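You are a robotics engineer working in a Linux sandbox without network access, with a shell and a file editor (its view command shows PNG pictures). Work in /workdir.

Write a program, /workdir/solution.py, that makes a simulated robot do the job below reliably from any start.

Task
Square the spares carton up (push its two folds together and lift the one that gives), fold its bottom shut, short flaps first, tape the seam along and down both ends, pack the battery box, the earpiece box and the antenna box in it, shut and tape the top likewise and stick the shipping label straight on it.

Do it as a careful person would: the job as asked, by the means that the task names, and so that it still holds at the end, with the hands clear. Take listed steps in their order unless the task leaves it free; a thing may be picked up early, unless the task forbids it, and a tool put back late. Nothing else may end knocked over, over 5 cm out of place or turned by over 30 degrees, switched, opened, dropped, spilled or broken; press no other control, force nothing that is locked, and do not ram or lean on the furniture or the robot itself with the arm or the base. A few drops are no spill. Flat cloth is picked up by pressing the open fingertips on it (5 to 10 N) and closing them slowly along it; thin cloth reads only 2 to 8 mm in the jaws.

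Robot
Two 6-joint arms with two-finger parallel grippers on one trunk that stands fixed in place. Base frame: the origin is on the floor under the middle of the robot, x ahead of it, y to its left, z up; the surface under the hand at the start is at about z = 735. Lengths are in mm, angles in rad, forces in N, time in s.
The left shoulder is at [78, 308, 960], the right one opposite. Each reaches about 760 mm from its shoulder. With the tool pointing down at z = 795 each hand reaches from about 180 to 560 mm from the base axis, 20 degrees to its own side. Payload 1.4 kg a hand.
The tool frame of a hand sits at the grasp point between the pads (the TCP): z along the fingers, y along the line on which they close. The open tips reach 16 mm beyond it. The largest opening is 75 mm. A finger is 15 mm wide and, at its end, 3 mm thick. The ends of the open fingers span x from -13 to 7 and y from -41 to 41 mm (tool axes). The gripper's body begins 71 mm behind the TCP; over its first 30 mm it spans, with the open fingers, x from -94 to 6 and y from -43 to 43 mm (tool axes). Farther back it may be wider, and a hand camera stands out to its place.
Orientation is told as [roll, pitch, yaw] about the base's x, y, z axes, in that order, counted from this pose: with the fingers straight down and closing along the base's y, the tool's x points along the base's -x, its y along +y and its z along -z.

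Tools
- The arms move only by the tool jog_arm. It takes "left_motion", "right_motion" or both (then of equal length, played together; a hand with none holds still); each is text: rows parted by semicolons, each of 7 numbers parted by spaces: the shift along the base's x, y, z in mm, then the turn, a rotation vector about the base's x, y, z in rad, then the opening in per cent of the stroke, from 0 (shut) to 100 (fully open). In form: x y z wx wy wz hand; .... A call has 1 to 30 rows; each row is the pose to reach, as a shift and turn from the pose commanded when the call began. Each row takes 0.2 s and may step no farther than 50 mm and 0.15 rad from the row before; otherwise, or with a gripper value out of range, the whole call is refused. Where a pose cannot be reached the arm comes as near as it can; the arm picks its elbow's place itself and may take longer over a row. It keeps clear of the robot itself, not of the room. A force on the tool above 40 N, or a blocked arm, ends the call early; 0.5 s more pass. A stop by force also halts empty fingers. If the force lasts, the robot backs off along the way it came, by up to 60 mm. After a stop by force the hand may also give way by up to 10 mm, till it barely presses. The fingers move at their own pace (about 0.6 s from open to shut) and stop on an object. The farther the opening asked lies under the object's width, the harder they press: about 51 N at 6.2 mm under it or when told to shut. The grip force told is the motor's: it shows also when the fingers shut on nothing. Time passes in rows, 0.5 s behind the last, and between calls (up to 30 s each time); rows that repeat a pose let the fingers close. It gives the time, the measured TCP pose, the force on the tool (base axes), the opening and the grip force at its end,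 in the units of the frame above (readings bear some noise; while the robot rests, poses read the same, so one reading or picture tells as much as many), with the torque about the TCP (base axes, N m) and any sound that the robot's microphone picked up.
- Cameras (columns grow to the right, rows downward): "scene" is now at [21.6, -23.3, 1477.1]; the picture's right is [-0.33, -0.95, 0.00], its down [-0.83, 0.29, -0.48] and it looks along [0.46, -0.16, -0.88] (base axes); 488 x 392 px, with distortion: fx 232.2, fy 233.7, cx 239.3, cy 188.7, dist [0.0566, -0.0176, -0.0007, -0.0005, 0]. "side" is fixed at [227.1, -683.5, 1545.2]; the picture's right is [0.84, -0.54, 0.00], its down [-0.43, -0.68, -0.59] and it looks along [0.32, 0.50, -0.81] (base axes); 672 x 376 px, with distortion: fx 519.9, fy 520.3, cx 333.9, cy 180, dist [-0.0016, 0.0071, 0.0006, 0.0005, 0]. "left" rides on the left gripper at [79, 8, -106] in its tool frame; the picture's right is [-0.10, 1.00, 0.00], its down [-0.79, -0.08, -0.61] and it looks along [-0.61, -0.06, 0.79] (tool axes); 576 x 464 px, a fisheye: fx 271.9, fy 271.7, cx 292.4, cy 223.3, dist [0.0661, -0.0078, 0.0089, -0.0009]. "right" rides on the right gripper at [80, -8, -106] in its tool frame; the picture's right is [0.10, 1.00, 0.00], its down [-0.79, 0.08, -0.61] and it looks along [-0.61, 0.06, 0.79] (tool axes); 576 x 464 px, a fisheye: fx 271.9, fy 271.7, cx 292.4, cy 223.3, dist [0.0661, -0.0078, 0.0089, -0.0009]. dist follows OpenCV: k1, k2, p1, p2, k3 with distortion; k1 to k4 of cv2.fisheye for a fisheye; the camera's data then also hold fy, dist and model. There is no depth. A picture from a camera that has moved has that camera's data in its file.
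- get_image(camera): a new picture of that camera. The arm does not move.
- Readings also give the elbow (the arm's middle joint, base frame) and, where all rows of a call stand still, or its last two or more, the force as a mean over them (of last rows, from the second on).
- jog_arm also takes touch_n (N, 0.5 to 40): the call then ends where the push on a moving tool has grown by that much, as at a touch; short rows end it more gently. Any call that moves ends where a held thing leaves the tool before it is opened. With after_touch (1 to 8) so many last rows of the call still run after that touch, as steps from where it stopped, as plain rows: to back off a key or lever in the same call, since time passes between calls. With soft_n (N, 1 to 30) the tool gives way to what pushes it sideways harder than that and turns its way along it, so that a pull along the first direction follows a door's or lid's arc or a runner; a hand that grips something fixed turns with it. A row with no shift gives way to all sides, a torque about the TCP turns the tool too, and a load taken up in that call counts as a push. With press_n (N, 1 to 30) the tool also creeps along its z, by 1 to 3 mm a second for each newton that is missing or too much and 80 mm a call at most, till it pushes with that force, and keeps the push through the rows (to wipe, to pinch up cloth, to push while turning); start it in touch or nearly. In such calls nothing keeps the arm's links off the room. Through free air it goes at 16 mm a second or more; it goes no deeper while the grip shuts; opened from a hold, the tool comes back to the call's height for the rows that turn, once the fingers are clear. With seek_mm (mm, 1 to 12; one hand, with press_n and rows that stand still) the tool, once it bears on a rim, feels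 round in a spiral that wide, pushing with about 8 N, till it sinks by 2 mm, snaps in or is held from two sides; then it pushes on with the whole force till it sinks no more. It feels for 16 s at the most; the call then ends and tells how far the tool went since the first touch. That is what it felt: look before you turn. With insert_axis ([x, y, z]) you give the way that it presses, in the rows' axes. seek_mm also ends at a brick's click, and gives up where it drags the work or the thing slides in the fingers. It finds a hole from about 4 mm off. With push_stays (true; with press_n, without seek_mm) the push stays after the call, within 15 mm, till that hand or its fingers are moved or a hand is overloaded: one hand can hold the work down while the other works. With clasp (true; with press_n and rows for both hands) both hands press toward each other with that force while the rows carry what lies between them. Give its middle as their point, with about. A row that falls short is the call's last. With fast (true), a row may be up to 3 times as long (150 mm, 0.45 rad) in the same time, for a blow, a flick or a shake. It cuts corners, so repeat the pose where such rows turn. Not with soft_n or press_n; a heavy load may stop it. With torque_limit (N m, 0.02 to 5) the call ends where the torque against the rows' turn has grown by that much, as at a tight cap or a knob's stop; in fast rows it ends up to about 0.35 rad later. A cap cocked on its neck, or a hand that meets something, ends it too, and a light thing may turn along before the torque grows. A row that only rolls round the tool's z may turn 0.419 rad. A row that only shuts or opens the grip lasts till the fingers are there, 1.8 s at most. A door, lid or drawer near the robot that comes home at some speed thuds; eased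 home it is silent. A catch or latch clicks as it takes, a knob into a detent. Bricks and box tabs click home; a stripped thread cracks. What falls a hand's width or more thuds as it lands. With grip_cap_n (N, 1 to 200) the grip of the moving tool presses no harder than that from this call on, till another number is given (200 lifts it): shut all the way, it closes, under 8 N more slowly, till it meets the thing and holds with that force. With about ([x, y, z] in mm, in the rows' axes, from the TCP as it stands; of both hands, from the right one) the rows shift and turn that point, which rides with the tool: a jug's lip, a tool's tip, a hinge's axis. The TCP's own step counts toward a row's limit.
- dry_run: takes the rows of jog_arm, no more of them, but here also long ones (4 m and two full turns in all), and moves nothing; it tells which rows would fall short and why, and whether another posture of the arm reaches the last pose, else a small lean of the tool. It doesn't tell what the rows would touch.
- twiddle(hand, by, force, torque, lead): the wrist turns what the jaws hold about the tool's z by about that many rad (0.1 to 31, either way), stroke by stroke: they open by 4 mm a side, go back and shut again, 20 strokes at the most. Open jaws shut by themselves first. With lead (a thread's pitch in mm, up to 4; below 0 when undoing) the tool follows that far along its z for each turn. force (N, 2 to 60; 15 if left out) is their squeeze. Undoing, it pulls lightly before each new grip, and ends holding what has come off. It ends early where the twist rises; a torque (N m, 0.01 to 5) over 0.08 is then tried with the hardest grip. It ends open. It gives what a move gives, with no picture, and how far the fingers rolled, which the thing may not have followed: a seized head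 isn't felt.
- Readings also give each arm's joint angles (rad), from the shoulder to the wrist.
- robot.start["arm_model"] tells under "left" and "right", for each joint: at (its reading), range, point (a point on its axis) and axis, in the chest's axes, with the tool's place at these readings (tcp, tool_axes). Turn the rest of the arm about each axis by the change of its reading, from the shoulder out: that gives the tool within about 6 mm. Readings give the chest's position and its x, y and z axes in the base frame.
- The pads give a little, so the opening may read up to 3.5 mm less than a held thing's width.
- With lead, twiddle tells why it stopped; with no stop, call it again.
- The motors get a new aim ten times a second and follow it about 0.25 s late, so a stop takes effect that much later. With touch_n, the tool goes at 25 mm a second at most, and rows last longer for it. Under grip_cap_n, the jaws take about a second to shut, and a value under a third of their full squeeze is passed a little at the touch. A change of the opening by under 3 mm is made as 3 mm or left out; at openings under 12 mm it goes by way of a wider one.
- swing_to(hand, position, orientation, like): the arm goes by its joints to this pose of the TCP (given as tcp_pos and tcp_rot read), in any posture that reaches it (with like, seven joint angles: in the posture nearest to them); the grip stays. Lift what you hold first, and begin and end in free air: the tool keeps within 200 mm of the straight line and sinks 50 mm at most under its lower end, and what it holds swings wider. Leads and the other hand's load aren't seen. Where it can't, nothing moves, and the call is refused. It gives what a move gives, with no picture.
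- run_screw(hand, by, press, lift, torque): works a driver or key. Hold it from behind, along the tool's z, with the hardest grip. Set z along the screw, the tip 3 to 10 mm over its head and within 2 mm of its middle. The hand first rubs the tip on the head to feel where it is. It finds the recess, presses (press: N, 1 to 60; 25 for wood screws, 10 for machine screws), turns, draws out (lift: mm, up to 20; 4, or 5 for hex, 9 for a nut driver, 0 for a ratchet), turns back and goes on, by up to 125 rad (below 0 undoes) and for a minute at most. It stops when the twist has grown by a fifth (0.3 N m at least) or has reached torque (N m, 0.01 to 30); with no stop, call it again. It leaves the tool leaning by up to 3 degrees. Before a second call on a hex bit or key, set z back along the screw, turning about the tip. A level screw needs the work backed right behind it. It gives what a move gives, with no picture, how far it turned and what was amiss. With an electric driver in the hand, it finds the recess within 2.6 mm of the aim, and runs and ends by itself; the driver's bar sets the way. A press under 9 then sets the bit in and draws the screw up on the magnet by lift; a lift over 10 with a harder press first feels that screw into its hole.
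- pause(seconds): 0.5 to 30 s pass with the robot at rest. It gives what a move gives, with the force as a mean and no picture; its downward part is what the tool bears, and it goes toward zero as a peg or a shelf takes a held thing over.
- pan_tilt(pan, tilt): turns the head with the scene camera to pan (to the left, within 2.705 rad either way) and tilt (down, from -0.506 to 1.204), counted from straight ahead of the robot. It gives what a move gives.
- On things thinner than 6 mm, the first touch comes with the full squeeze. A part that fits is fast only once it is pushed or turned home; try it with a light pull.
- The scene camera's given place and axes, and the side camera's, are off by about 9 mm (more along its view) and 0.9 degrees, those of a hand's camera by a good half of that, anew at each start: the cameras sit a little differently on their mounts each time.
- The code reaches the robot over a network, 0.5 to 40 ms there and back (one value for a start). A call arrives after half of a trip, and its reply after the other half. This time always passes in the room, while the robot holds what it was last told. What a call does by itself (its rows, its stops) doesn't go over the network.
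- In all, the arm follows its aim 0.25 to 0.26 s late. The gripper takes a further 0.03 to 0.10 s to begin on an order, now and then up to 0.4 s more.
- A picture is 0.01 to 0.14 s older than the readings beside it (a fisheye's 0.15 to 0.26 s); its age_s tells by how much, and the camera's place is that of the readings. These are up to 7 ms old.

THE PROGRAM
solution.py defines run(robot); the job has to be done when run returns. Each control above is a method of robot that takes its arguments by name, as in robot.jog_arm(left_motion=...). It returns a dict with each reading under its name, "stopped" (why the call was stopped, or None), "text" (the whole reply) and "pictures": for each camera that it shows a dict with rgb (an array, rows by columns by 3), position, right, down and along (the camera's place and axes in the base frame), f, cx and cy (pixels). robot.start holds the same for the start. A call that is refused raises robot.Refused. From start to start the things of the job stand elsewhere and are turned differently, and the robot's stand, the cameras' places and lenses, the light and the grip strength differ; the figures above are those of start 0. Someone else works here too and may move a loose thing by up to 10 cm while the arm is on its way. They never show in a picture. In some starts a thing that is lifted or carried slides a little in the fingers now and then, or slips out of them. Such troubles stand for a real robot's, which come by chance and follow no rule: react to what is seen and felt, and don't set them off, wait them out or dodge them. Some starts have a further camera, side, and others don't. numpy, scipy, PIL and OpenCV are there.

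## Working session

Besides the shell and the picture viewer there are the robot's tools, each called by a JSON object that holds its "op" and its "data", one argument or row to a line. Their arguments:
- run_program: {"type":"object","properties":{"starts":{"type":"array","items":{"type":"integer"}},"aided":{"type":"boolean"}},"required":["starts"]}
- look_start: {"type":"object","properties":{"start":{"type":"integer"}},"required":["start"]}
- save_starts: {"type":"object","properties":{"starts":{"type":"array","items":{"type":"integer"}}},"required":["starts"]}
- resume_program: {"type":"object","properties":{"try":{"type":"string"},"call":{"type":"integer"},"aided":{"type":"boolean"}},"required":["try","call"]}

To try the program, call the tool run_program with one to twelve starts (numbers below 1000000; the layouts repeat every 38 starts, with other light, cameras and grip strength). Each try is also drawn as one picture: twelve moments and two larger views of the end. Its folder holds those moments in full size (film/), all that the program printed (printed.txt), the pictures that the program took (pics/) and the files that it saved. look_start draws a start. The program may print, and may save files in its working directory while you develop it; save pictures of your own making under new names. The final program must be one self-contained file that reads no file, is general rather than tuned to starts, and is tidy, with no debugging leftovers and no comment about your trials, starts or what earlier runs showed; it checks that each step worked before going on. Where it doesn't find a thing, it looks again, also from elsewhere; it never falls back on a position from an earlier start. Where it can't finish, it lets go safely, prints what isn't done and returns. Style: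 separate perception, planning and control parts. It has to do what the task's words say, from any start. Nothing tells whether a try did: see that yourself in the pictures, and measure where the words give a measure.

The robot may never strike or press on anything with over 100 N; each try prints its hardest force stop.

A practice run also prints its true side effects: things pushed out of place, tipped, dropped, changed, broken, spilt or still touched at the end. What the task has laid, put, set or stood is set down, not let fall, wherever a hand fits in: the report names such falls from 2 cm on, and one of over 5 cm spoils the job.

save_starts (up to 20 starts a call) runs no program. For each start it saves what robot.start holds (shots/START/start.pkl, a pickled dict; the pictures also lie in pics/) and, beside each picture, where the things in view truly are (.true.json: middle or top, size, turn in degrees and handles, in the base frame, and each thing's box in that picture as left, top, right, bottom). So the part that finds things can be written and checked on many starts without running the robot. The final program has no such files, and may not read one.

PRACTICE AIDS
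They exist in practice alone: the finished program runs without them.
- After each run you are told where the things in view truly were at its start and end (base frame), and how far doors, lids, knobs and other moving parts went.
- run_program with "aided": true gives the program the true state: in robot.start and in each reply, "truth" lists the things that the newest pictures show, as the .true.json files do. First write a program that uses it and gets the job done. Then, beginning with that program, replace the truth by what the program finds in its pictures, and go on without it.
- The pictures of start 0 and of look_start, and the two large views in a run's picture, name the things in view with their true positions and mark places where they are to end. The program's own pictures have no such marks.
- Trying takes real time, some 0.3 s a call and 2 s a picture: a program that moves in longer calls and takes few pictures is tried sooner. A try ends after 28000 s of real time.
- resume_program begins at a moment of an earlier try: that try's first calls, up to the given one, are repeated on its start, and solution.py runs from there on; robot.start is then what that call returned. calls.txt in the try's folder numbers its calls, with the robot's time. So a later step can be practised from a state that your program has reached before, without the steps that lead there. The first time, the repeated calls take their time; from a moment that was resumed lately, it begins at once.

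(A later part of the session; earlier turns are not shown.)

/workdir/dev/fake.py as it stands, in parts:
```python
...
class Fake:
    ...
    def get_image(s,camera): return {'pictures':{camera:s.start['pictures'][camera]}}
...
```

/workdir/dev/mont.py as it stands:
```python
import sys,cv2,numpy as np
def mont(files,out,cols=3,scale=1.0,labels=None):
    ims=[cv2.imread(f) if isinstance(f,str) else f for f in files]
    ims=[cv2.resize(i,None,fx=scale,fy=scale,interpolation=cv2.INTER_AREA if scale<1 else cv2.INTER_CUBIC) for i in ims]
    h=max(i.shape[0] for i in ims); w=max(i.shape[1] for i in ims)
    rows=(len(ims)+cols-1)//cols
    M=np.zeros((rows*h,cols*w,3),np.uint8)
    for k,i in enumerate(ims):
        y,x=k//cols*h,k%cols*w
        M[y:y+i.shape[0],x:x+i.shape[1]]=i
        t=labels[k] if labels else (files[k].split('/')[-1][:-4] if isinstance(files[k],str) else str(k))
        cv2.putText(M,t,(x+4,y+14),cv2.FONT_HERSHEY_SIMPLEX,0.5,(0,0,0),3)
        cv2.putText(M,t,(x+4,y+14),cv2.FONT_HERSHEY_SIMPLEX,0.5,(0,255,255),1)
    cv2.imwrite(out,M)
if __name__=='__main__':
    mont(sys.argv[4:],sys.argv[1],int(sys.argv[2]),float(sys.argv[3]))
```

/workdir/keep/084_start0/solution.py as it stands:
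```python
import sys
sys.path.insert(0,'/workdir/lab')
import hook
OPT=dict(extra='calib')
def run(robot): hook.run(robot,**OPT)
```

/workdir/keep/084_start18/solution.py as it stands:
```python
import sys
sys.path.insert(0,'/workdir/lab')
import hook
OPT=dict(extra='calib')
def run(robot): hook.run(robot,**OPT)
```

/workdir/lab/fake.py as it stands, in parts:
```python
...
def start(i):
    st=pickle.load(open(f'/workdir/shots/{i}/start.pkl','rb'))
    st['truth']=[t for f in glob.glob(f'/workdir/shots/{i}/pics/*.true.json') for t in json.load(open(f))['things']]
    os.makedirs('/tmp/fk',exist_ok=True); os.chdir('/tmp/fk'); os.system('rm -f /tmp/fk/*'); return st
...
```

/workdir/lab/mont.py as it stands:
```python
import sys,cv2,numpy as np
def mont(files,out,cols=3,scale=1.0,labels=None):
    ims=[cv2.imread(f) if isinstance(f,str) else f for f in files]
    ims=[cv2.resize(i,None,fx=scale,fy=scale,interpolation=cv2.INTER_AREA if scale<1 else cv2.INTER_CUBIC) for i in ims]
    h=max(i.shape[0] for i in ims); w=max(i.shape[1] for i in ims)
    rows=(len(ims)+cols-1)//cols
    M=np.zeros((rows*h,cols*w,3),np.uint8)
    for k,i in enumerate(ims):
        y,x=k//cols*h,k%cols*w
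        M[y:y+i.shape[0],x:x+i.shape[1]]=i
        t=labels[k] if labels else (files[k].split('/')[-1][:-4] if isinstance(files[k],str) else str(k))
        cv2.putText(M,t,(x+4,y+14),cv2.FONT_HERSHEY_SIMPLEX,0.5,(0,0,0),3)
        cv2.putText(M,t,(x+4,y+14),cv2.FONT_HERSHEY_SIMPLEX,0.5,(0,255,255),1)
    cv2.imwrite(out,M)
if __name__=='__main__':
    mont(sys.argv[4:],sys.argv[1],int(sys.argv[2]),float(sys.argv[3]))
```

View /workdir/tmp/a.png

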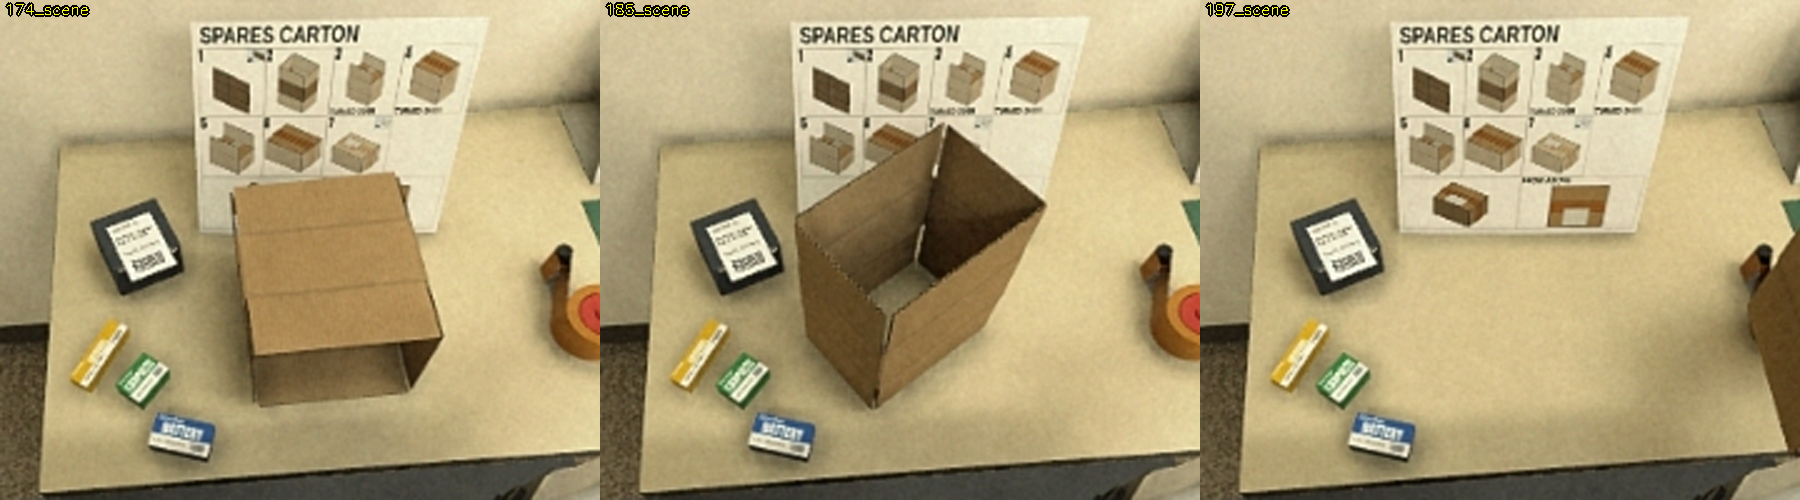

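```bash
cd /workdir && sed -n 1,42p lab/extras.py; cat lab/fake.py | head -40
```

```text
from tru import *
PICS=False
def patch(S,spy,job,log):
    fr=S.find_roller
    def find_roller(picture,expected,axes):
        seen=fr(picture,expected,axes); K=true_carton(S,spy.T)
        if isinstance(K,S.Carton): log('   ROLLER read',K.local(expected),'seen',None if seen is None else K.local(seen),'true',*(gun_pose(S,spy.T,K) or []))
        return seen
    S.find_roller=find_roller
    ts=S.taped_share
    def ts2(*a):
        r=ts(*a); log('   TAPED',a[2],r); return r
    S.taped_share=ts2
    ins=S.is_inside
    def ins2(P,K,name):
        r=ins(P,K,name); t=spy.T.get(name); l=t and K.local(np.array(t['centre'])); true=bool(t and (abs(l[:2])<[115,85]).all())
        log('   INSIDE' if r==true else '!! INSIDE WRONG',name,r,l,t and (round(S.wrapped(t['yaw']-K.yaw,180)),t['tilt'])); return r
    S.is_inside=ins2
    fit=S.fit_arm
    def fit2(h,views,flat):
        r=fit(h,views,flat)
        if r: log('   FLAW',h,len(views),np.degrees(r[0].angles),r[0].shift,r[1][0])
        return r
    S.fit_arm=fit2
    move=S.Taping.move
    def move2(s,*a,**k):
        r=move(s,*a,**k)
        if PICS: job.eyes.picture()
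        K=true_carton(S,spy.T); g=gun_pose(S,spy.T,K if isinstance(K,S.Carton) else s.carton)
        log('      aim',np.array(a[-1]),'read',s.roller().round(),'F',(s.arms.force('right')@s.carton.R).round(),'true',*([x.round() for x in g] if g else []),r); return r
    S.Taping.move=move2
def fine(S,spy,log,who,cam=None):
    """split the go calls of a Job method into one call an aim"""
    import sys
    go=S.Arms.go
    def go2(s,step=25.0,turn=0.1,rise=4.0,cap=None,**hands):
        if sys._getframe(1).f_code.co_name not in who: return go(s,step,turn,rise,cap,**hands)
        ways={h:[w] if isinstance(w,S.Aim) else list(w) for h,w in hands.items()}
        for i in range(max(map(len,ways.values()))):
            go(s,step,turn,rise,cap,**{h:w[min(i,len(w)-1)] for h,w in ways.items()})
            if cam: spy.job.eyes.picture() if cam=='scene' else spy.job.eyes.hand_picture(cam)
    S.Arms.go=go2
"""offline smoke test of the first steps"""
import sys,os,pickle,json,glob
sys.path.insert(0,'/workdir/lab')
import hook; from hook import S,np
class Fake:
    class Refused(Exception): pass
    def __init__(s,start):
        s.start=start; s.st={k:v for k,v in start.items() if k not in('pictures','arm_model')}; s.st['stopped']=None
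    def put(s,h,p,R):
        s.st[h+'_tcp_pos']=list(p); s.st[h+'_tcp_rot']=list(S.Rotation.from_matrix(R).as_euler('xyz'))
    def jog_arm(s,**kw):
        s.st=dict(s.st)
        for h in S.HANDS:
            if h+'_motion' not in kw: continue
            rows=np.array([[float(x) for x in r.split()] for r in kw[h+'_motion'].split(';')]); prev=np.zeros(7); assert len(rows)<=30
            for r in rows:
                assert S.norm(r[:3]-prev[:3])<=50.01 and S.norm(S.rotvec(S.from_rotvec(r[3:6])@S.from_rotvec(prev[3:6]).T))<=0.1501,'step'
                prev=r
            s.put(h,np.array(s.st[h+'_tcp_pos'])+r[:3],S.from_rotvec(r[3:6])@S.Rotation.from_euler('xyz',s.st[h+'_tcp_rot']).as_matrix()); s.st[h+'_width']=max(r[6]*.749,getattr(s,'w',{}).get(h,0))
        s.st['t']+=0.2*len(rows)+0.5
        return s.st
    def swing_to(s,hand,position,orientation,like): s.st=dict(s.st); s.st[hand+'_tcp_pos']=position; s.st[hand+'_tcp_rot']=orientation; return s.st
    def get_image(s,camera): return {'pictures':{camera:s.start['pictures'][camera]}}
    def pause(s,**kw): return s.st
    def pan_tilt(s,**kw): return s.st
def start(i):
    st=pickle.load(open(f'/workdir/shots/{i}/start.pkl','rb'))
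    st['truth']=[t for f in glob.glob(f'/workdir/shots/{i}/pics/*.true.json') for t in json.load(open(f))['things']]
    os.makedirs('/tmp/fk',exist_ok=True); os.chdir('/tmp/fk'); os.system('rm -f /tmp/fk/*'); return st
if __name__=='__main__': hook.run(Fake(start(sys.argv[1])),upto=int(sys.argv[2])); print(open('log.txt').read()[-3000:])
```

```bash
cd /workdir && export OMP_NUM_THREADS=1 PYTHONPATH=$PYTHONPATH:lab:tmp && python3 lab/build.py dev upto=4
```

```text
3067 lines; 0 long
unused globals: []
```

{"op": "run_program", "data": {
  "starts": [3021],
  "aided": true
}}

```text
start 3021: the program ran to its end; ended at 498 s after 230 calls; force stops 0; side effects: none; picture: runs/130_start3021/film.png
truly, at the start (base frame, mm): spares carton middle [421.0, -137.0, 737.0], turned -84.0 degrees; battery box middle [276.0, 40.0, 749.0], turned -165.0 degrees; spares carton inside top [376.0, -142.0, 823.0], turned -84.0 degrees; earpiece box middle [465.0, 57.0, 751.0], turned 20.0 degrees; antenna box middle [415.0, 178.0, 748.0], turned -32.0 degrees; shipping label middle [576.0, 100.0, 810.0], turned -69.0 degrees; spares carton left bottom flap middle [327.0, -112.0, 744.0], turned to 0.0 degrees (shut 90.0, open 0.0); spares carton front bottom flap middle [327.0, -147.0, 737.0], turned to 0.0 degrees (shut 90.0, open 0.0); spares carton left wall middle [417.0, -102.0, 744.0], turned to 2.0 degrees (shut 90.0, open 0.0); spares carton back bottom flap middle [346.0, -316.0, 747.0], turned to 0.0 degrees (shut 90.0, open 0.0); spares carton left top flap middle [506.0, -92.0, 744.0], turned to 0.0 degrees (shut 90.0, open 0.0); spares carton front top flap middle [514.0, -127.0, 737.0], turned to 0.0 degrees (shut 90.0, open 0.0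); spares carton back wall middle [439.0, -306.0, 747.0], turned to 178.0 degrees (shut 90.0, open 0.0); spares carton right bottom flap middle [353.0, -351.0, 740.0], turned to -0.0 degrees (shut 90.0, open 0.0); spares carton right wall middle [443.0, -341.0, 740.0], turned to 2.0 degrees (shut 90.0, open 0.0); label feeder middle [600.0, 110.0, 772.0], turned -69.0 degrees
truly, at the end (base frame, mm): spares carton middle [401.0, -253.0, 871.0], turned -41.0 degrees; battery box middle [267.0, 50.0, 749.0], turned -120.0 degrees; spares carton inside top [458.0, -188.0, 916.0], turned -41.0 degrees; earpiece box middle [365.0, 108.0, 751.0], turned -40.0 degrees; antenna box middle [415.0, 178.0, 748.0], turned -32.0 degrees; shipping label middle [576.0, 100.0, 810.0], turned -69.0 degrees; red tape gun middle [374.0, -631.0, 765.0], turned 41.0 degrees; spares carton front bottom flap middle [423.0, -228.0, 948.0], turned to 53.1 degrees (shut 90.0, open 0.0); spares carton right bottom flap middle [514.0, -240.0, 919.0], turned to 88.8 degrees (shut 90.0, open 0.0); spares carton front top flap middle [401.0, -253.0, 778.0], turned to 0.1 degrees (shut 90.0, open 0.0); spares carton right wall middle [547.0, -267.0, 871.0], turned to 91.8 degrees (shut 90.0, open 0.0); spares carton right top flap middle [547.0, -267.0, 782.0], turned to -0.0 degrees (shut 90.0, open 0.0); spares carton left bottom flap middle [398.0, -133.0, 919.0], turned to 89.4 degrees (shut 90.0, open 0.0); spares carton back bottom flap middle [489.0, -146.0, 948.0], turned to 52.9 degrees (shut 90.0, open 0.0); label feeder middle [600.0, 110.0, 772.0], turned -69.0 degrees
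truly, parts that move: spares carton left bottom flap turns from 90 (shut) to 0 (open) degrees: 0 at the start, -1 to 147.6 on the way, 89.4 at the end; spares carton front bottom flap turns from 90 (shut) to 0 (open) degrees: 0 at the start, -0.9 to 90.3 on the way, 53.1 at the end; spares carton left wall turns from 90 (shut) to 0 (open) degrees: 2 at the start, 2 to 135 on the way, 91.8 at the end; spares carton back bottom flap turns from 90 (shut) to 0 (open) degrees: 0 at the start, -8.5 to 90.3 on the way, 52.9 at the end; spares carton left top flap turns from 90 (shut) to 0 (open) degrees: 0 at the start, 0 to 0 on the way, 0 at the end; spares carton front top flap turns from 90 (shut) to 0 (open) degrees: 0 at the start, -2.3 to 1.7 on the way, 0.1 at the end; spares carton back wall turns from 90 (shut) to 0 (open) degrees: 178 at the start, 45 to 178 on the way, 88.2 at the end; spares carton right bottom flap turns from 90 (shut) to 0 (open) degrees: -0 at the start, -0 to 145.9 on the way, 88.8 at the end
```

```bash
cd /workdir && cat > solution.py <<'E'
import pickle
def run(robot):
    out=[{k:v for k,v in robot.start.items() if k!='pictures'}]
    for c in ('scene','side','right'):
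        try: r=robot.get_image(camera=c)
        except robot.Refused: continue
        out.append({k:v for k,v in r.items() if k!='pictures'})
    pickle.dump(out,open('st.pkl','wb'))
    print({k:v for k,v in robot.start.items() if k.startswith('right_')})
E
cp solution.py tmp/peek.py
```

```text
(no output)
```

{"op": "resume_program", "data": {
  "try": "129_start3021",
  "call": 167,
  "aided": true
}}

```text
start 3021: the program ran to its end; ended at 315 s after 3 calls; force stops 0; side effects: ship carton right bottom is still touched; picture: runs/131_start3021/film.png
truly, at the start (base frame, mm): spares carton middle [421.0, -137.0, 737.0], turned -84.0 degrees; battery box middle [276.0, 40.0, 749.0], turned -165.0 degrees; spares carton inside top [376.0, -142.0, 823.0], turned -84.0 degrees; earpiece box middle [465.0, 57.0, 751.0], turned 20.0 degrees; antenna box middle [415.0, 178.0, 748.0], turned -32.0 degrees; shipping label middle [576.0, 100.0, 810.0], turned -69.0 degrees; spares carton left bottom flap middle [327.0, -112.0, 744.0], turned to 0.0 degrees (shut 90.0, open 0.0); spares carton front bottom flap middle [327.0, -147.0, 737.0], turned to 0.0 degrees (shut 90.0, open 0.0); spares carton left wall middle [417.0, -102.0, 744.0], turned to 2.0 degrees (shut 90.0, open 0.0); spares carton back bottom flap middle [346.0, -316.0, 747.0], turned to 0.0 degrees (shut 90.0, open 0.0); spares carton left top flap middle [506.0, -92.0, 744.0], turned to 0.0 degrees (shut 90.0, open 0.0); spares carton front top flap middle [514.0, -127.0, 737.0], turned to 0.0 degrees (shut 90.0, open 0.0); spares carton back wall middle [439.0, -306.0, 747.0], turned to 178.0 degrees (shut 90.0, open 0.0); spares carton right bottom flap middle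 [353.0, -351.0, 740.0], turned to -0.0 degrees (shut 90.0, open 0.0); spares carton right wall middle [443.0, -341.0, 740.0], turned to 2.0 degrees (shut 90.0, open 0.0); label feeder middle [600.0, 110.0, 772.0], turned -69.0 degrees
truly, at the end (base frame, mm): spares carton middle [388.0, -220.0, 871.0], turned -57.0 degrees; battery box middle [265.0, 52.0, 749.0], turned -107.0 degrees; spares carton inside top [461.0, -173.0, 916.0], turned -57.0 degrees; earpiece box middle [363.0, 110.0, 751.0], turned -40.0 degrees; antenna box middle [415.0, 178.0, 748.0], turned -32.0 degrees; shipping label middle [576.0, 100.0, 810.0], turned -69.0 degrees; spares carton right bottom flap middle [508.0, -246.0, 893.0], turned to 126.0 degrees (shut 90.0, open 0.0); spares carton right wall middle [527.0, -275.0, 871.0], turned to 89.9 degrees (shut 90.0, open 0.0); spares carton back wall middle [534.0, -126.0, 871.0], turned to 90.1 degrees (shut 90.0, open 0.0); spares carton right top flap middle [527.0, -275.0, 782.0], turned to 0.0 degrees (shut 90.0, open 0.0); spares carton back top flap middle [533.0, -126.0, 778.0], turned to 1.2 degrees (shut 90.0, open 0.0); spares carton front top flap middle [388.0, -220.0, 778.0], turned to 0.2 degrees (shut 90.0, open 0.0); spares carton back bottom flap middle [533.0, -126.0, 965.0], turned to 1.2 degrees (shut 90.0, open 0.0); spares carton front bottom flap middle [388.0, -220.0, 965.0], turned to 0.0 degrees (shut 90.0, open 0.0); spares carton left wall middle [394.0, -71.0, 871.0], turned to 89.9 degrees (shut 90.0, open 0.0); spares carton left top flap middle [394.0, -71.0, 782.0], turned to 0.0 degrees (shut 90.0, open 0.0)
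truly, parts that move: spares carton left bottom flap turns from 90 (shut) to 0 (open) degrees: 0 at the start, 0 to 0 on the way, -0 at the end; spares carton front bottom flap turns from 90 (shut) to 0 (open) degrees: 0 at the start, 0 to 0 on the way, 0 at the end; spares carton left wall turns from 90 (shut) to 0 (open) degrees: 2 at the start, 2 to 135 on the way, 89.9 at the end; spares carton back bottom flap turns from 90 (shut) to 0 (open) degrees: 0 at the start, -11.7 to 1.2 on the way, 1.2 at the end; spares carton left top flap turns from 90 (shut) to 0 (open) degrees: 0 at the start, 0 to 0 on the way, 0 at the end; spares carton front top flap turns from 90 (shut) to 0 (open) degrees: 0 at the start, 0 to 1.4 on the way, 0.2 at the end; spares carton back wall turns from 90 (shut) to 0 (open) degrees: 178 at the start, 45 to 178 on the way, 90.1 at the end; spares carton right bottom flap turns from 90 (shut) to 0 (open) degrees: -0 at the start, -0 to 144.2 on the way, 126 at the end
{'right_tcp_pos': [478.9, -199.0, 863.4], 'right_tcp_rot': [-0.064, -0.494, -0.721], 'right_wrist_force': [-1.9, 0.7, 1.4], 'right_mean force': [-1.55, 0.51, 1.24], 'right_torque': [0.03, -0.04, -0.01], 'right_width': 0.0, 'right_grip_force': 41.4, 'right_joint angles': [0.33, 0.576, 0.0, 1.552, 0.812, 2.028, 1.019], 'right_elbow': [215.0, -247.0, 1181.1]}
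```

{"op": "resume_program", "data": {
  "try": "129_start3021",
  "call": 168,
  "aided": true
}}

```text
start 3021: the program ran to its end; ended at 319 s after 3 calls; force stops 0; side effects: ship carton left bottom is still touched; ship carton right bottom is still touched; picture: runs/132_start3021/film.png
truly, at the start (base frame, mm): spares carton middle [421.0, -137.0, 737.0], turned -84.0 degrees; battery box middle [276.0, 40.0, 749.0], turned -165.0 degrees; spares carton inside top [376.0, -142.0, 823.0], turned -84.0 degrees; earpiece box middle [465.0, 57.0, 751.0], turned 20.0 degrees; antenna box middle [415.0, 178.0, 748.0], turned -32.0 degrees; shipping label middle [576.0, 100.0, 810.0], turned -69.0 degrees; spares carton left bottom flap middle [327.0, -112.0, 744.0], turned to 0.0 degrees (shut 90.0, open 0.0); spares carton front bottom flap middle [327.0, -147.0, 737.0], turned to 0.0 degrees (shut 90.0, open 0.0); spares carton left wall middle [417.0, -102.0, 744.0], turned to 2.0 degrees (shut 90.0, open 0.0); spares carton back bottom flap middle [346.0, -316.0, 747.0], turned to 0.0 degrees (shut 90.0, open 0.0); spares carton left top flap middle [506.0, -92.0, 744.0], turned to 0.0 degrees (shut 90.0, open 0.0); spares carton front top flap middle [514.0, -127.0, 737.0], turned to 0.0 degrees (shut 90.0, open 0.0); spares carton back wall middle [439.0, -306.0, 747.0], turned to 178.0 degrees (shut 90.0, open 0.0); spares carton right bottom flap middle [353.0, -351.0, 740.0], turned to -0.0 degrees (shut 90.0, open 0.0); spares carton right wall middle [443.0, -341.0, 740.0], turned to 2.0 degrees (shut 90.0, open 0.0); label feeder middle [600.0, 110.0, 772.0], turned -69.0 degrees
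truly, at the end (base frame, mm): spares carton middle [410.0, -242.0, 945.0], turned -58.0 degrees; battery box middle [265.0, 52.0, 749.0], turned -107.0 degrees; spares carton inside top [459.0, -170.0, 989.0], turned -58.0 degrees; earpiece box middle [363.0, 110.0, 751.0], turned -40.0 degrees; antenna box middle [415.0, 178.0, 748.0], turned -32.0 degrees; shipping label middle [576.0, 100.0, 810.0], turned -69.0 degrees; spares carton right bottom flap middle [501.0, -232.0, 1032.0], turned to 112.4 degrees (shut 90.0, open 0.0); spares carton back wall middle [551.0, -144.0, 969.0], turned to 92.4 degrees (shut 90.0, open 0.0); spares carton right wall middle [530.0, -273.0, 1035.0], turned to 87.6 degrees (shut 90.0, open 0.0); spares carton back bottom flap middle [508.0, -101.0, 1040.0], turned to 1.2 degrees (shut 90.0, open 0.0); spares carton front bottom flap middle [368.0, -199.0, 1017.0], turned to 0.0 degrees (shut 90.0, open 0.0); spares carton back top flap middle [593.0, -188.0, 897.0], turned to 1.2 degrees (shut 90.0, open 0.0); spares carton right top flap middle [570.0, -315.0, 966.0], turned to 0.0 degrees (shut 90.0, open 0.0); spares carton front top flap middle [453.0, -286.0, 873.0], turned to 0.2 degrees (shut 90.0, open 0.0); spares carton left wall middle [432.0, -113.0, 879.0], turned to 87.5 degrees (shut 90.0, open 0.0); spares carton left bottom flap middle [391.0, -71.0, 948.0], turned to -0.9 degrees (shut 90.0, open 0.0)
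truly, parts that move: spares carton left bottom flap turns from 90 (shut) to 0 (open) degrees: 0 at the start, -0.9 to 0 on the way, -0.9 at the end; spares carton front bottom flap turns from 90 (shut) to 0 (open) degrees: 0 at the start, 0 to 0 on the way, 0 at the end; spares carton left wall turns from 90 (shut) to 0 (open) degrees: 2 at the start, 2 to 89.9 on the way, 87.5 at the end; spares carton back bottom flap turns from 90 (shut) to 0 (open) degrees: 0 at the start, 0 to 1.2 on the way, 1.2 at the end; spares carton left top flap turns from 90 (shut) to 0 (open) degrees: 0 at the start, 0 to 0 on the way, 0 at the end; spares carton front top flap turns from 90 (shut) to 0 (open) degrees: 0 at the start, 0 to 0.2 on the way, 0.2 at the end; spares carton back wall turns from 90 (shut) to 0 (open) degrees: 178 at the start, 90.1 to 178 on the way, 92.4 at the end; spares carton right bottom flap turns from 90 (shut) to 0 (open) degrees: -0 at the start, -0 to 126 on the way, 112.4 at the end
{'right_tcp_pos': [485.9, -200.7, 985.3], 'right_tcp_rot': [-0.173, -1.234, -0.63], 'right_wrist_force': [1.3, 1.6, -2.3], 'right_torque': [-0.07, -0.01, -0.03], 'right_width': 0.0, 'right_grip_force': 41.3, 'right_joint angles': [0.557, 0.337, 0.0, 1.733, 0.548, 2.756, 0.953], 'right_elbow': [151.0, -243.0, 1209.0]}
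```

```bash
cd /workdir && export OMP_NUM_THREADS=1 PYTHONPATH=$PYTHONPATH:lab:tmp && ls runs/131_start3021/pics runs/132_start3021/pics; python3 lab/mont.py tmp/a.png 3 1.0 $(ls runs/131_start3021/pics/*.png | tail -3) $(ls runs/132_start3021/pics/*.png | tail -3); cat lab/flaps.py | head -30; cat lab/tru.py | head -50
```

```text
runs/131_start3021/pics:
198_scene.json
198_scene.png
199_side.json
199_side.png
200_right.json
200_right.png

runs/132_start3021/pics:
200_scene.json
200_scene.png
201_side.json
201_side.png
202_right.json
202_right.png
"""flaps.py RUN...: short flap overfolds"""
from vv import *
import re
for r in sys.argv[1:]:
  for d in sorted(glob.glob('/workdir/runs/%03d_start*'%int(r))):
    out=[]; cur=None; last=None; step=0; seen=None
    for l in open(d+'/log.txt'):
        m=re.search(r'\| (\d+) (-?\d+) (-?[\d.]+) ([BU]) sk\S+ LRFB (\S+) (\S+) (\S+) (\S+)\s*$',l)
        if l.startswith('#') and m: last=m.groups()
        if 'SEE carton' in l and 'LRFB' in l:
            s=re.search(r'carton (\d+) (-?\d+) (-?[\d.]+) . sk\S+ LRFB (\S+) (\S+)',l); seen=s.groups()
            if cur and 'rest' in cur:
                out.append('%s%s %s>%s(%s) e%d s%d'%(cur['rim'],'LR'[cur['i']],cur['max'],cur['rest'],seen[3+cur['i']],cur['err'],cur['slide'])); cur=None
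        if 'fold_short_flap' in l and 'overfold_flap' not in l and l.startswith('#') and ' pic ' not in l:
            if cur is None: cur=dict(start=last,seen=seen)
            elif 'max' in cur: cur['rest']=last[4+cur['i']]
        if 'overfold_flap' in l and 'pause' in l and cur:
            a=[float(x) if x!='?' else 0 for x in last[4:6]]; i=int(np.argmax(a)); yaw=float(last[2]); o=vec(cos(yaw),sin(yaw))*(2*i-1)
            cur.update(i=i,max=last[4+i],rim=last[3],slide=(vec(*map(float,last[:2]))-vec(*map(float,cur['start'][:2])))@o,err=(vec(*map(float,cur['seen'][:2]))-vec(*map(float,cur['start'][:2])))@o)
        if l.startswith('!!') and 'flap' in l: out.append('!!'+l[15:40].strip()); cur=None
    print(d[-11:].replace('_start','/'),' | '.join(out))
"""truth -> my things"""
import numpy as np
def true_carton(S,T):
    c=T.get('spares carton')
    if not c: return None
    if c['tilt']<25:
        ang=next((T[k]['now'] for k in('spares carton left wall','spares carton right wall') if k in T),-1)
        return S.Tube(*c['centre'][:2],c['yaw'],ang)
    if c['tilt']<80: return 'tilt %d w %s'%(c['tilt'],[T[k]['now'] for k in('spares carton left wall','spares carton right wall') if k in T][:1])
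    p=np.array(c['centre']); yaw=S.wrapped(c['yaw']+45,180)-45; b=S.rz(yaw)[:,1]
    bw=T.get('spares carton back wall')
    if bw: mid=(p+bw['centre'])/2
    else:
        o=[np.array(t.get('pivot',t.get('centre'))) for k,t in T.items() if k.startswith('spares carton ') and 'flap' in k and 'front' not in k]
        if not o: return 'wall %s %s'%(c['centre'],c['yaw'])
        mid=p+b*86.5*np.sign((np.mean(o,0)-p)@b)
    K=S.Carton(mid[0],mid[1],yaw,S.RIM_BOTTOM_UP if p[2]>830 else S.RIM_UPRIGHT,0,-99,-99,-99,-99); f={}
    for k,t in T.items():
        if k.startswith('spares carton ') and 'flap' in k and 'pivot' in t and t['pivot'][2]>p[2]+20:
            l=K.local(np.array(t['pivot'])); f[max(S.SIDES,key=lambda s:S.SIDES[s]@(l/[123,88,1]))]=t['now']
    sk=next((T[k]['now'] for k in('spares carton left wall','spares carton right wall') if k in T),90)
    return S.replace(K,skew=sk-90,**f)
def true_thing(S,T,name):
    if name=='carton': return true_carton(S,T)
    k={'gun':'red tape gun','feeder':'shipping label','label':'shipping label'}.get(name,name); t=T.get(k)
    if not t or 'centre' not in t: return None
    x,y,z=t['centre']; yaw=t.get('yaw',0)
    if name=='gun': return S.Gun(x,y,yaw)
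    if name=='feeder': return S.Feeder(x,y,S.wrapped(yaw+90))
    if name=='label': return S.Label(x,y,S.wrapped(yaw+90),z)
    if name=='leaflet': return S.Leaflet(x-96,y,yaw+90)
    if name in S.BOX_SIZES: return S.Box(x,y,yaw,name,z-S.BOX_SIZES[name][2]/2)
def show(t):
    if t is None or isinstance(t,str): return str(t)
    n=type(t).__name__; s='%.0f %.0f %.1f'%(t.x,t.y,t.yaw)
    if n=='Tube': s+=' <%.1f'%t.angle
    if n=='Carton': s+=' %s sk%.1f LRFB %s'%('B' if t.rim>900 else 'U',t.skew,' '.join('?' if v==-99 else '%.0f'%v for v in(t.left,t.right,t.front,t.back)))
    return s
def gun_pose(S,T,K):
    """true roller place in carton axes and (lean, tau, psi)"""
    from scipy.optimize import least_squares
    t=T.get('red tape gun')
    if not t or 'handles' not in t: return None
    c=K.local(np.array(t['centre'])); h=(np.array(t['handles'][0])-t['centre'])@K.R
    Gof=lambda x:S.rz(x[2])@S.rx(x[1])@np.column_stack([(S.sin(x[0]),0,-S.cos(x[0])),(S.cos(x[0]),0,S.sin(x[0])),(0,-1,0)])
    def res(x):
        G=Gof(x); return np.r_[(G@[-93,-17,0]-h)/.4,(np.degrees(np.arccos(G[2,2]))-t['tilt'])/.3,S.wrapped(S.heading(G[:,0])+K.yaw-t['yaw'])/.3]
    x=min((least_squares(res,(35,k,0)) for k in(-3,3)),key=lambda r:r.cost).x
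    return c+Gof(x)@S.Gun.ROLLER,x
```

View /workdir/tmp/a.png

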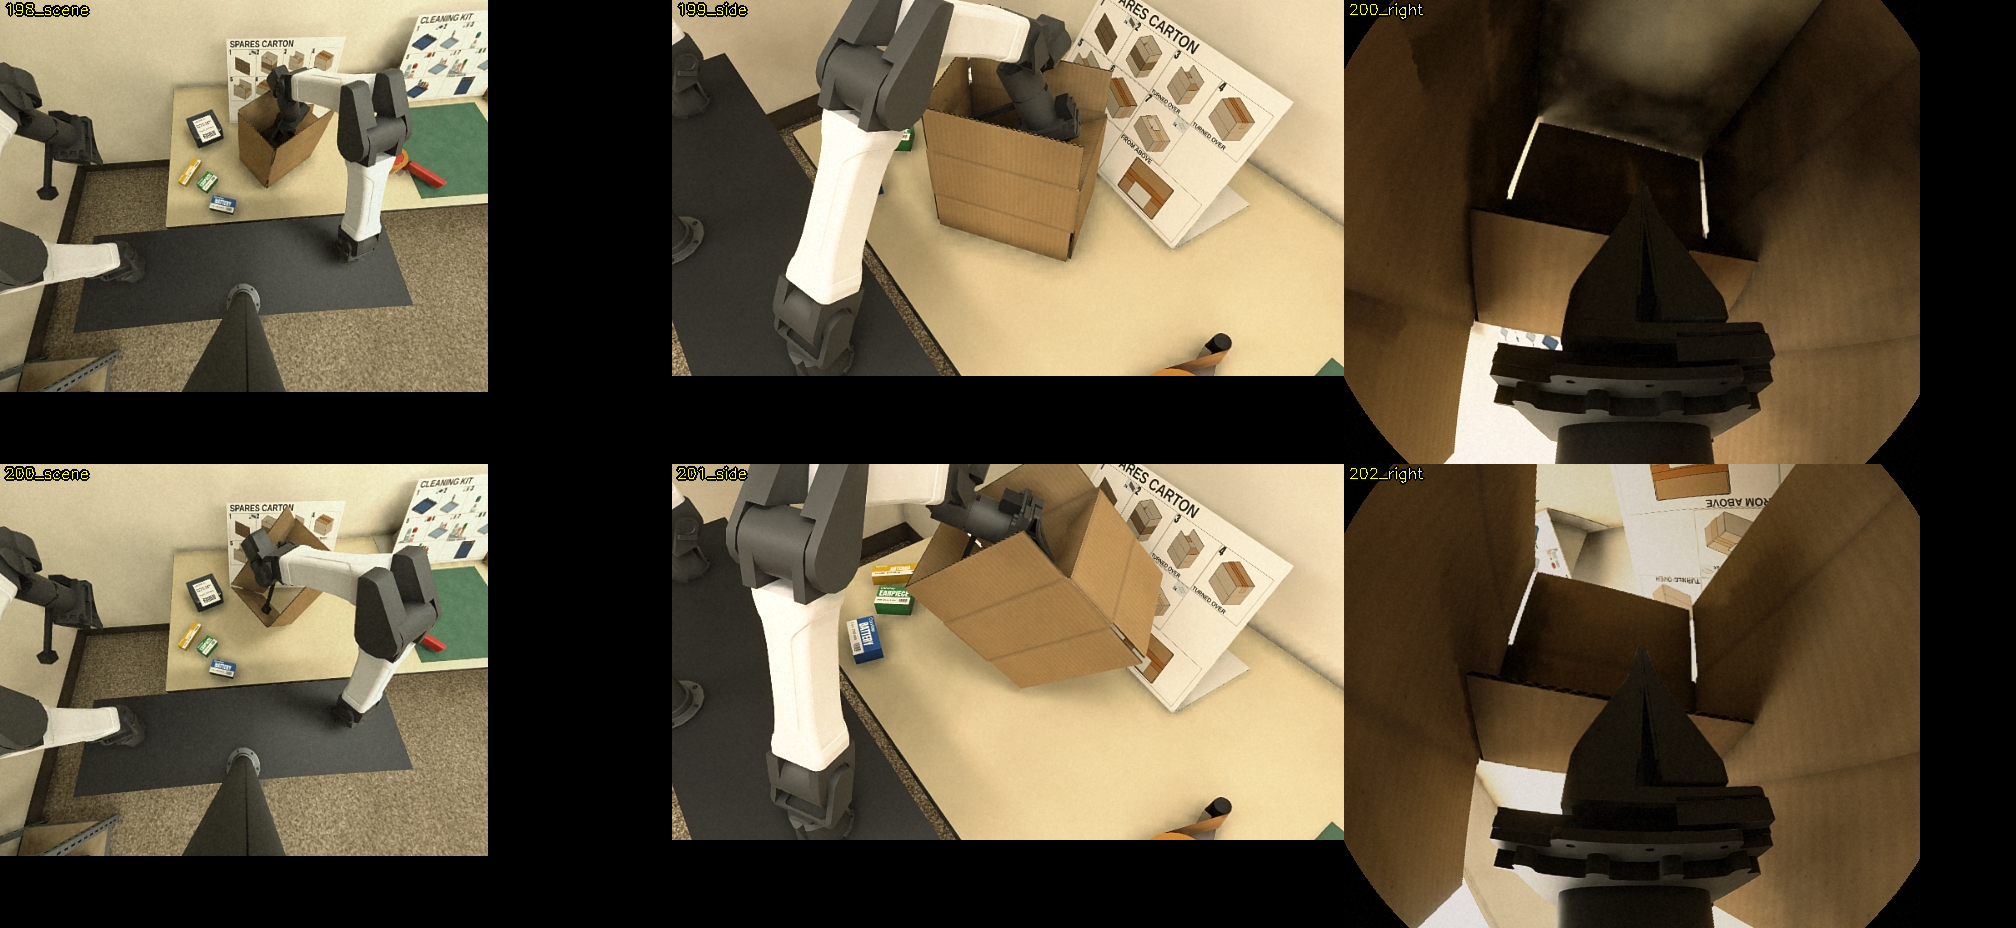

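```bash
cd /workdir && export OMP_NUM_THREADS=1 PYTHONPATH=$PYTHONPATH:lab:tmp && R=$(for r in $(seq 100 130); do ls runs/${r}_start*/log.txt >/dev/null 2>&1 && echo $r; done); echo $R; python3 lab/flaps.py $R 2>&1 | grep '>' | cut -c1-170 | tail -70
```

```text
100 101 102 103 104 105 106 107 108 109 110 111 113 114 115 116 118 122 123 124 125 127 130
102/23 BR 140>82(85) e1 s19 | BL 147>89(90) e-2 s-2 | UR 150>91(95) e1 s0 | UL 147>89(92) e-1 s0
102/25 BR 148>90(92) e2 s0 | BL 148>90(90) e0 s0 | UR 148>90(94) e0 s0 | UL 147>89(86) e0 s0
103/13 BR 147>88(91) e-1 s4 | BL 146>88(90) e1 s2 | UR 134>81(84) e-1 s0 | UR 134>81(85) e-1 s0 | UL 145>88(88) e1 s0
103/24 BR 143>85(88) e1 s7 | BL 148>90(90) e0 s-1 | UR 147>89(95) e0 s0 | UL 147>89(86) e0 s0 | UL 148>90(85) e0 s0
103/28 BR 142>76(79) e1 s18 | BR 145>90(94) e1 s13 | BL 146>88(88) e0 s6 | UR 139>84(87) e0 s0 | UR 140>85(87) e-1 s0 | UL 147>89(87) e0 s0 | UL 148>91(90) e1 s0
103/29 BR 148>90(92) e4 s-1 | BL 145>86(86) e-5 s12 | BL 153>93(86) e-4 s0 | UR 148>90(88) e3 s0 | UL 140>85(87) e-4 s0 | UL 140>85(87) e-4 s0
103/30 BR 148>90(93) e2 s0 | BL 151>92(91) e-3 s-1 | UR 134>81(83) e1 s0 | UR 134>81(84) e1 s0 | UL 149>90(83) e0 s0 | UL 148>90(83) e-1 s0
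103/31 BR 146>94(98) e0 s8 | BL 146>88(88) e0 s8 | UR 150>91(96) e0 s0 | UL 150>91(92) e0 s0
103/32 BR 145>88(90) e2 s0 | BL 148>90(90) e-3 s-1 | UR 146>88(89) e1 s0 | UL 147>89(88) e-1 s0
103/33 BR 150>91(94) e0 s0 | BL 147>89(89) e0 s0 | UR 149>91(84) e0 s0 | UR 150>91(96) e0 s0 | UL 147>89(85) e0 s0 | UL 147>90(87) e-1 s0
103/35 BR 149>91(94) e2 s0 | BL 151>92(93) e-1 s0 | UR 139>84(86) e0 s0 | UR 140>85(86) e0 s0 | UL 150>91(94) e0 s-2 | !!back flap does not give. | UR 139>85(85) e2 s0 | 
103/36 BR 146>89(91) e3 s0 | BL 146>88(89) e-3 s0 | UR 146>89(90) e1 s0 | UL 145>88(86) e-2 s0 | UL 147>90(85) e-2 s0
/104/0 BR 142>85(88) e0 s11 | BL 142>85(85) e0 s8 | BL 148>90(90) e2 s0 | UR 149>91(98) e-1 s0 | UL 147>89(84) e2 s0 | UL 149>91(86) e1 s0
104/15 BR 144>86(88) e2 s4 | BL 139>82(85) e-3 s14 | BL 148>91(92) e-3 s0 | UR 147>89(90) e1 s0 | UL 139>84(86) e-1 s0 | UL 139>85(88) e-2 s0
/104/2 BR 146>87(89) e0 s7 | BL 146>89(89) e1 s-1 | UR 151>92(86) e-1 s0 | UR 152>93(97) e-2 s0 | UL 145>88(85) e0 s0 | UL 146>89(86) e0 s0
104/24 BR 143>87(91) e2 s9 | BL 146>89(88) e-1 s0 | UR 149>90(96) e1 s0 | UL 147>89(88) e-2 s0
104/26 BR 145>86(88) e1 s10 | BL 148>90(89) e0 s-1 | UR 150>91(92) e-1 s0 | UL 140>84(83) e1 s0 | UL 140>85(84) e1 s0
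104/28 BR 143>91(94) e1 s14 | BL 145>88(88) e0 s7 | UR 150>91(89) e0 s0 | UL 148>90(86) e0 s0 | UL 150>91(76) e0 s0 | UL 150>92(80) e0 s0
/104/3 BR 151>92(94) e3 s0 | BL 145>90(87) e-2 s6 | BL 146>89(86) e-1 s5 | UR 134>81(83) e2 s0 | UR 134>81(83) e2 s0 | UL 146>89(88) e-2 s0
104/31 BR 144>92(94) e0 s8 | BL 145>88(88) e1 s6 | UR 149>90(92) e1 s0 | UL 151>92(42) e0 s0 | UL 155>95(96) e0 s-5
104/34 BR 142>85(89) e0 s16 | BL 144>87(89) e-1 s0 | UR 148>90(92) e0 s0 | UL 144>87(84) e1 s0 | UL 146>89(87) e1 s0
104/37 BR 149>90(93) e2 s0 | BL 150>91(92) e-1 s0
/106/1 BR 149>89(92) e1 s4 | BL 149>90(90) e-1 s0 | UR 151>92(90) e0 s0 | UL 148>90(91) e0 s0
106/18 BR 147>95(97) e2 s0 | BL 144>88(88) e-2 s7
/106/2 BR 150>91(96) e0 s0 | BL 147>89(90) e1 s0 | UR 148>90(95) e0 s0 | UL 145>88(86) e0 s0 | UL 146>89(84) e1 s0
106/31 BR 149>98(100) e0 s1 | BL 146>89(89) e1 s5 | UR 150>91(95) e0 s0 | UL 151>92(92) e0 s0
106/34 BR 138>72(75) e0 s21 | BR 142>86(90) e0 s14 | BL 145>88(90) e0 s0 | UR 149>90(96) e0 s0 | UL 144>88(85) e0 s0 | UL 146>89(83) e0 s0
106/37 BR 149>91(93) e2 s0 | BL 148>90(91) e-1 s-1
/106/4 BR 145>92(96) e0 s7 | BL 150>90(92) e1 s1 | UR 137>83(94) e0 s0 | UL 149>90(91) e2 s0 | !!back flap does not give. | UR 137>83(54) e-1 s4 | UR 137>83(69) e-1 s-3 |
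/106/5 BR 140>87(90) e0 s17 | BL 146>89(88) e0 s0 | UR 149>91(93) e0 s0 | UL 146>89(85) e0 s0 | UL 148>90(85) e0 s0
/106/6 BR 143>87(90) e2 s14 | BL 141>83(84) e0 s12 | BL 148>90(90) e0 s0 | UR 150>91(91) e0 s0 | UL 147>89(83) e0 s0 | UL 148>90(82) e0 s0
/106/7 BR 147>89(91) e1 s4 | BL 142>85(86) e-1 s7 | BL 149>91(91) e-1 s0 | UR 149>91(91) e-1 s0 | UL 147>89(87) e0 s0 | UL 148>90(87) e1 s0
/106/8 BR 144>90(93) e1 s13 | BL 145>88(88) e0 s1 | UR 150>91(96) e0 s0 | UL 146>89(85) e-1 s0 | UL 149>91(83) e0 s0
109/10 BR 144>87(90) e3 s11 | BL 147>89(89) e-2 s0 | UR 150>91(95) e3 s0 | UL 146>89(89) e-2 s0
109/11 BR 147>89(92) e3 s0 | BL 148>90(89) e-3 s-1 | UR 147>89(91) e2 s0 | UL 147>89(86) e0 s0 | UL 148>90(92) e-1 s0
109/17 BR 150>91(94) e3 s0 | BL 147>89(90) e-3 s-1
109/18 !!flap is not between the | BR 140>87(89) e2 s14 | BL 143>87(87) e0 s7 | BL 144>88(88) e-2 s5 | UR 147>89(94) e2 s0 | UL 139>84(86) e-2 s0 | UL 139>85(86) e-2 s0
109/23 BR 145>87(90) e2 s12 | BL 147>89(89) e-1 s2 | UR 151>92(87) e0 s0 | UR 152>93(96) e0 s0 | UL 148>90(82) e0 s0 | UL 150>91(94) e0 s0
109/27 BR 148>97(100) e2 s-1 | BL 148>90(90) e0 s-1 | UR 149>90(95) e1 s0 | UL 147>89(86) e0 s0 | UL 148>90(86) e0 s0
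109/37 BR 149>91(93) e2 s0 | BL 150>91(92) e-2 s-1 | UR 148>90(91) e0 s0 | UL 150>91(91) e0 s0
109/38 BR 145>94(96) e2 s15 | BL 147>89(90) e0 s0 | UR 150>91(94) e0 s0 | UL 148>90(93) e0 s0
109/41 BR 146>87(89) e0 s6 | BL 146>88(88) e0 s4 | UR 139>84(87) e1 s0 | UR 140>85(88) e0 s0 | UL 146>88(89) e0 s0
109/62 BR 141>88(90) e1 s13 | BL 144>87(88) e0 s4 | UR 147>89(91) e-1 s0 | UL 146>89(89) e0 s0
109/71 BR 147>89(92) e2 s0 | BL 148>90(90) e-3 s-1 | UR 146>89(90) e1 s0 | UL 146>89(88) e-3 s0
/109/9 BR 150>95(99) e2 s1 | BL 151>92(92) e0 s0 | UR 151>92(96) e0 s0 | UL 148>90(90) e0 s0
13/128 BR 142>90(93) e1 s9 | BL 147>89(90) e-1 s0 | !!fingertips slipped off t | !!right flap does not give | !!right flap does not give | !!right flap does not give
13/129 BR 148>96(99) e2 s1 | BL 150>91(92) e0 s-1 | UR 148>90(89) e-1 s0 | UL 148>90(90) e0 s0
13/130 BR 143>89(92) e3 s16 | BL 147>89(90) e-1 s1 | UR 151>92(88) e1 s0 | UL 148>90(80) e-1 s0 | UL 150>91(81) e0 s0
13/134 BR 147>88(90) e1 s8 | BL 150>91(93) e0 s-1
13/135 BR 143>88(91) e4 s9 | BL 148>90(90) e-4 s-2 | UR 147>90(93) e1 s0 | UL 139>84(84) e-1 s0 | UL 139>85(86) e-2 s0
13/136 BR 141>87(89) e1 s11 | BL 146>88(89) e0 s5 | UR 150>91(86) e0 s0 | UR 151>92(97) e0 s0 | UL 149>91(89) e0 s0
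13/139 BR 148>90(93) e1 s0 | BL 146>88(89) e0 s2 | UR 148>90(92) e0 s0 | UL 145>88(89) e0 s0
13/140 BR 150>91(94) e2 s0 | BL 150>91(91) e-1 s-2 | UR 150>91(96) e0 s0 | UL 149>90(85) e0 s0 | UL 150>92(84) e-1 s0
13/142 BR 143>84(87) e2 s13 | BR 151>92(95) e1 s0 | BL 144>86(86) e-2 s8 | BL 151>93(93) e-2 s0 | UR 139>84(86) e2 s0 | UR 140>85(87) e1 s0 | UL 147>89(81) e0 s0 | UL 148
13/143 BR 148>92(95) e1 s8 | BL 147>89(89) e0 s0 | UR 140>85(87) e0 s0 | UR 140>85(86) e0 s0 | UL 146>88(85) e0 s0 | UL 148>90(85) e0 s0
13/144 BR 147>89(91) e0 s1 | BL 151>92(92) e1 s0 | UR 147>89(92) e0 s0 | UL 150>91(85) e0 s0 | UL 151>92(85) e0 s0
14/128 UR 148>90(94) e1 s0
6/1038 BR 151>92(96) e1 s0 | BL 147>89(91) e0 s0 | UR 151>92(97) e0 s0 | UL 148>90(85) e0 s0 | UL 148>90(84) e0 s0
16/146 BR 147>94(96) e2 s-1 | BL 148>90(92) e-4 s-1 | UR 147>89(94) e2 s0 | UL 148>90(95) e-2 s0
16/149 BR 146>88(90) e4 s5 | BL 146>87(87) e-3 s6 | BL 150>92(92) e-3 s0 | UR 148>90(89) e1 s0 | UL 149>90(81) e-1 s0 | UL 150>92(80) e-2 s0
16/150 BR 147>93(97) e1 s0 | BL 148>90(90) e-1 s-1 | UR 146>89(89) e-1 s0 | UL 148>90(79) e0 s0 | UL 150>91(91) e0 s0
16/152 BR 148>90(93) e1 s1 | BL 151>91(92) e-1 s-2 | UR 148>90(95) e0 s0 | UL 148>90(90) e0 s0
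16/153 BR 146>92(94) e1 s8 | BL 149>90(38) e0 s0 | BL 149>91(36) e0 s0 | BL 147>91(90) e-1 s4 | UR 149>90(89) e0 s0 | UL 148>90(80) e0 s0 | UL 149>91(80) e0 s0
16/154 BR 143>85(87) e1 s6 | BR 148>90(92) e0 s0 | BL 144>87(88) e0 s5 | UR 139>84(87) e0 s0 | UR 139>85(87) e-1 s0 | UL 145>88(87) e0 s0 | UL 147>90(88) e0 s0
16/155 BR 147>94(98) e1 s0 | BL 144>87(87) e0 s6 | BL 145>88(88) e0 s6 | UR 148>90(94) e0 s0 | UL 148>90(90) e-1 s0
16/156 BR 144>91(93) e3 s13 | BL 148>90(42) e-1 s2 | BL 149>91(92) e-1 s4 | UR 150>91(94) e0 s0 | UL 150>91(91) e-1 s0
16/157 BR 146>87(90) e0 s7 | BL 148>90(90) e0 s0 | UR 139>84(87) e0 s0 | UR 140>85(88) e0 s0 | UL 146>89(89) e1 s0
16/158 BR 143>86(88) e3 s13 | BL 145>88(87) e-2 s0 | BL 146>90(89) e-1 s0 | UR 148>90(89) e0 s0 | UL 145>88(82) e0 s0 | UL 147>90(82) e0 s0
16/160 BR 146>87(89) e1 s6 | BL 147>89(88) e0 s0 | UR 149>90(78) e0 s0 | UR 151>92(83) e0 s0 | UL 147>89(85) e0 s0 | UL 150>91(85) e0 s0
0/3021 BR 146>88(92) e1 s7 | BL 148>89(38) e-1 s3 | BL 146>89(35) e0 s4 | BL 147>89(74) e0 s6
```

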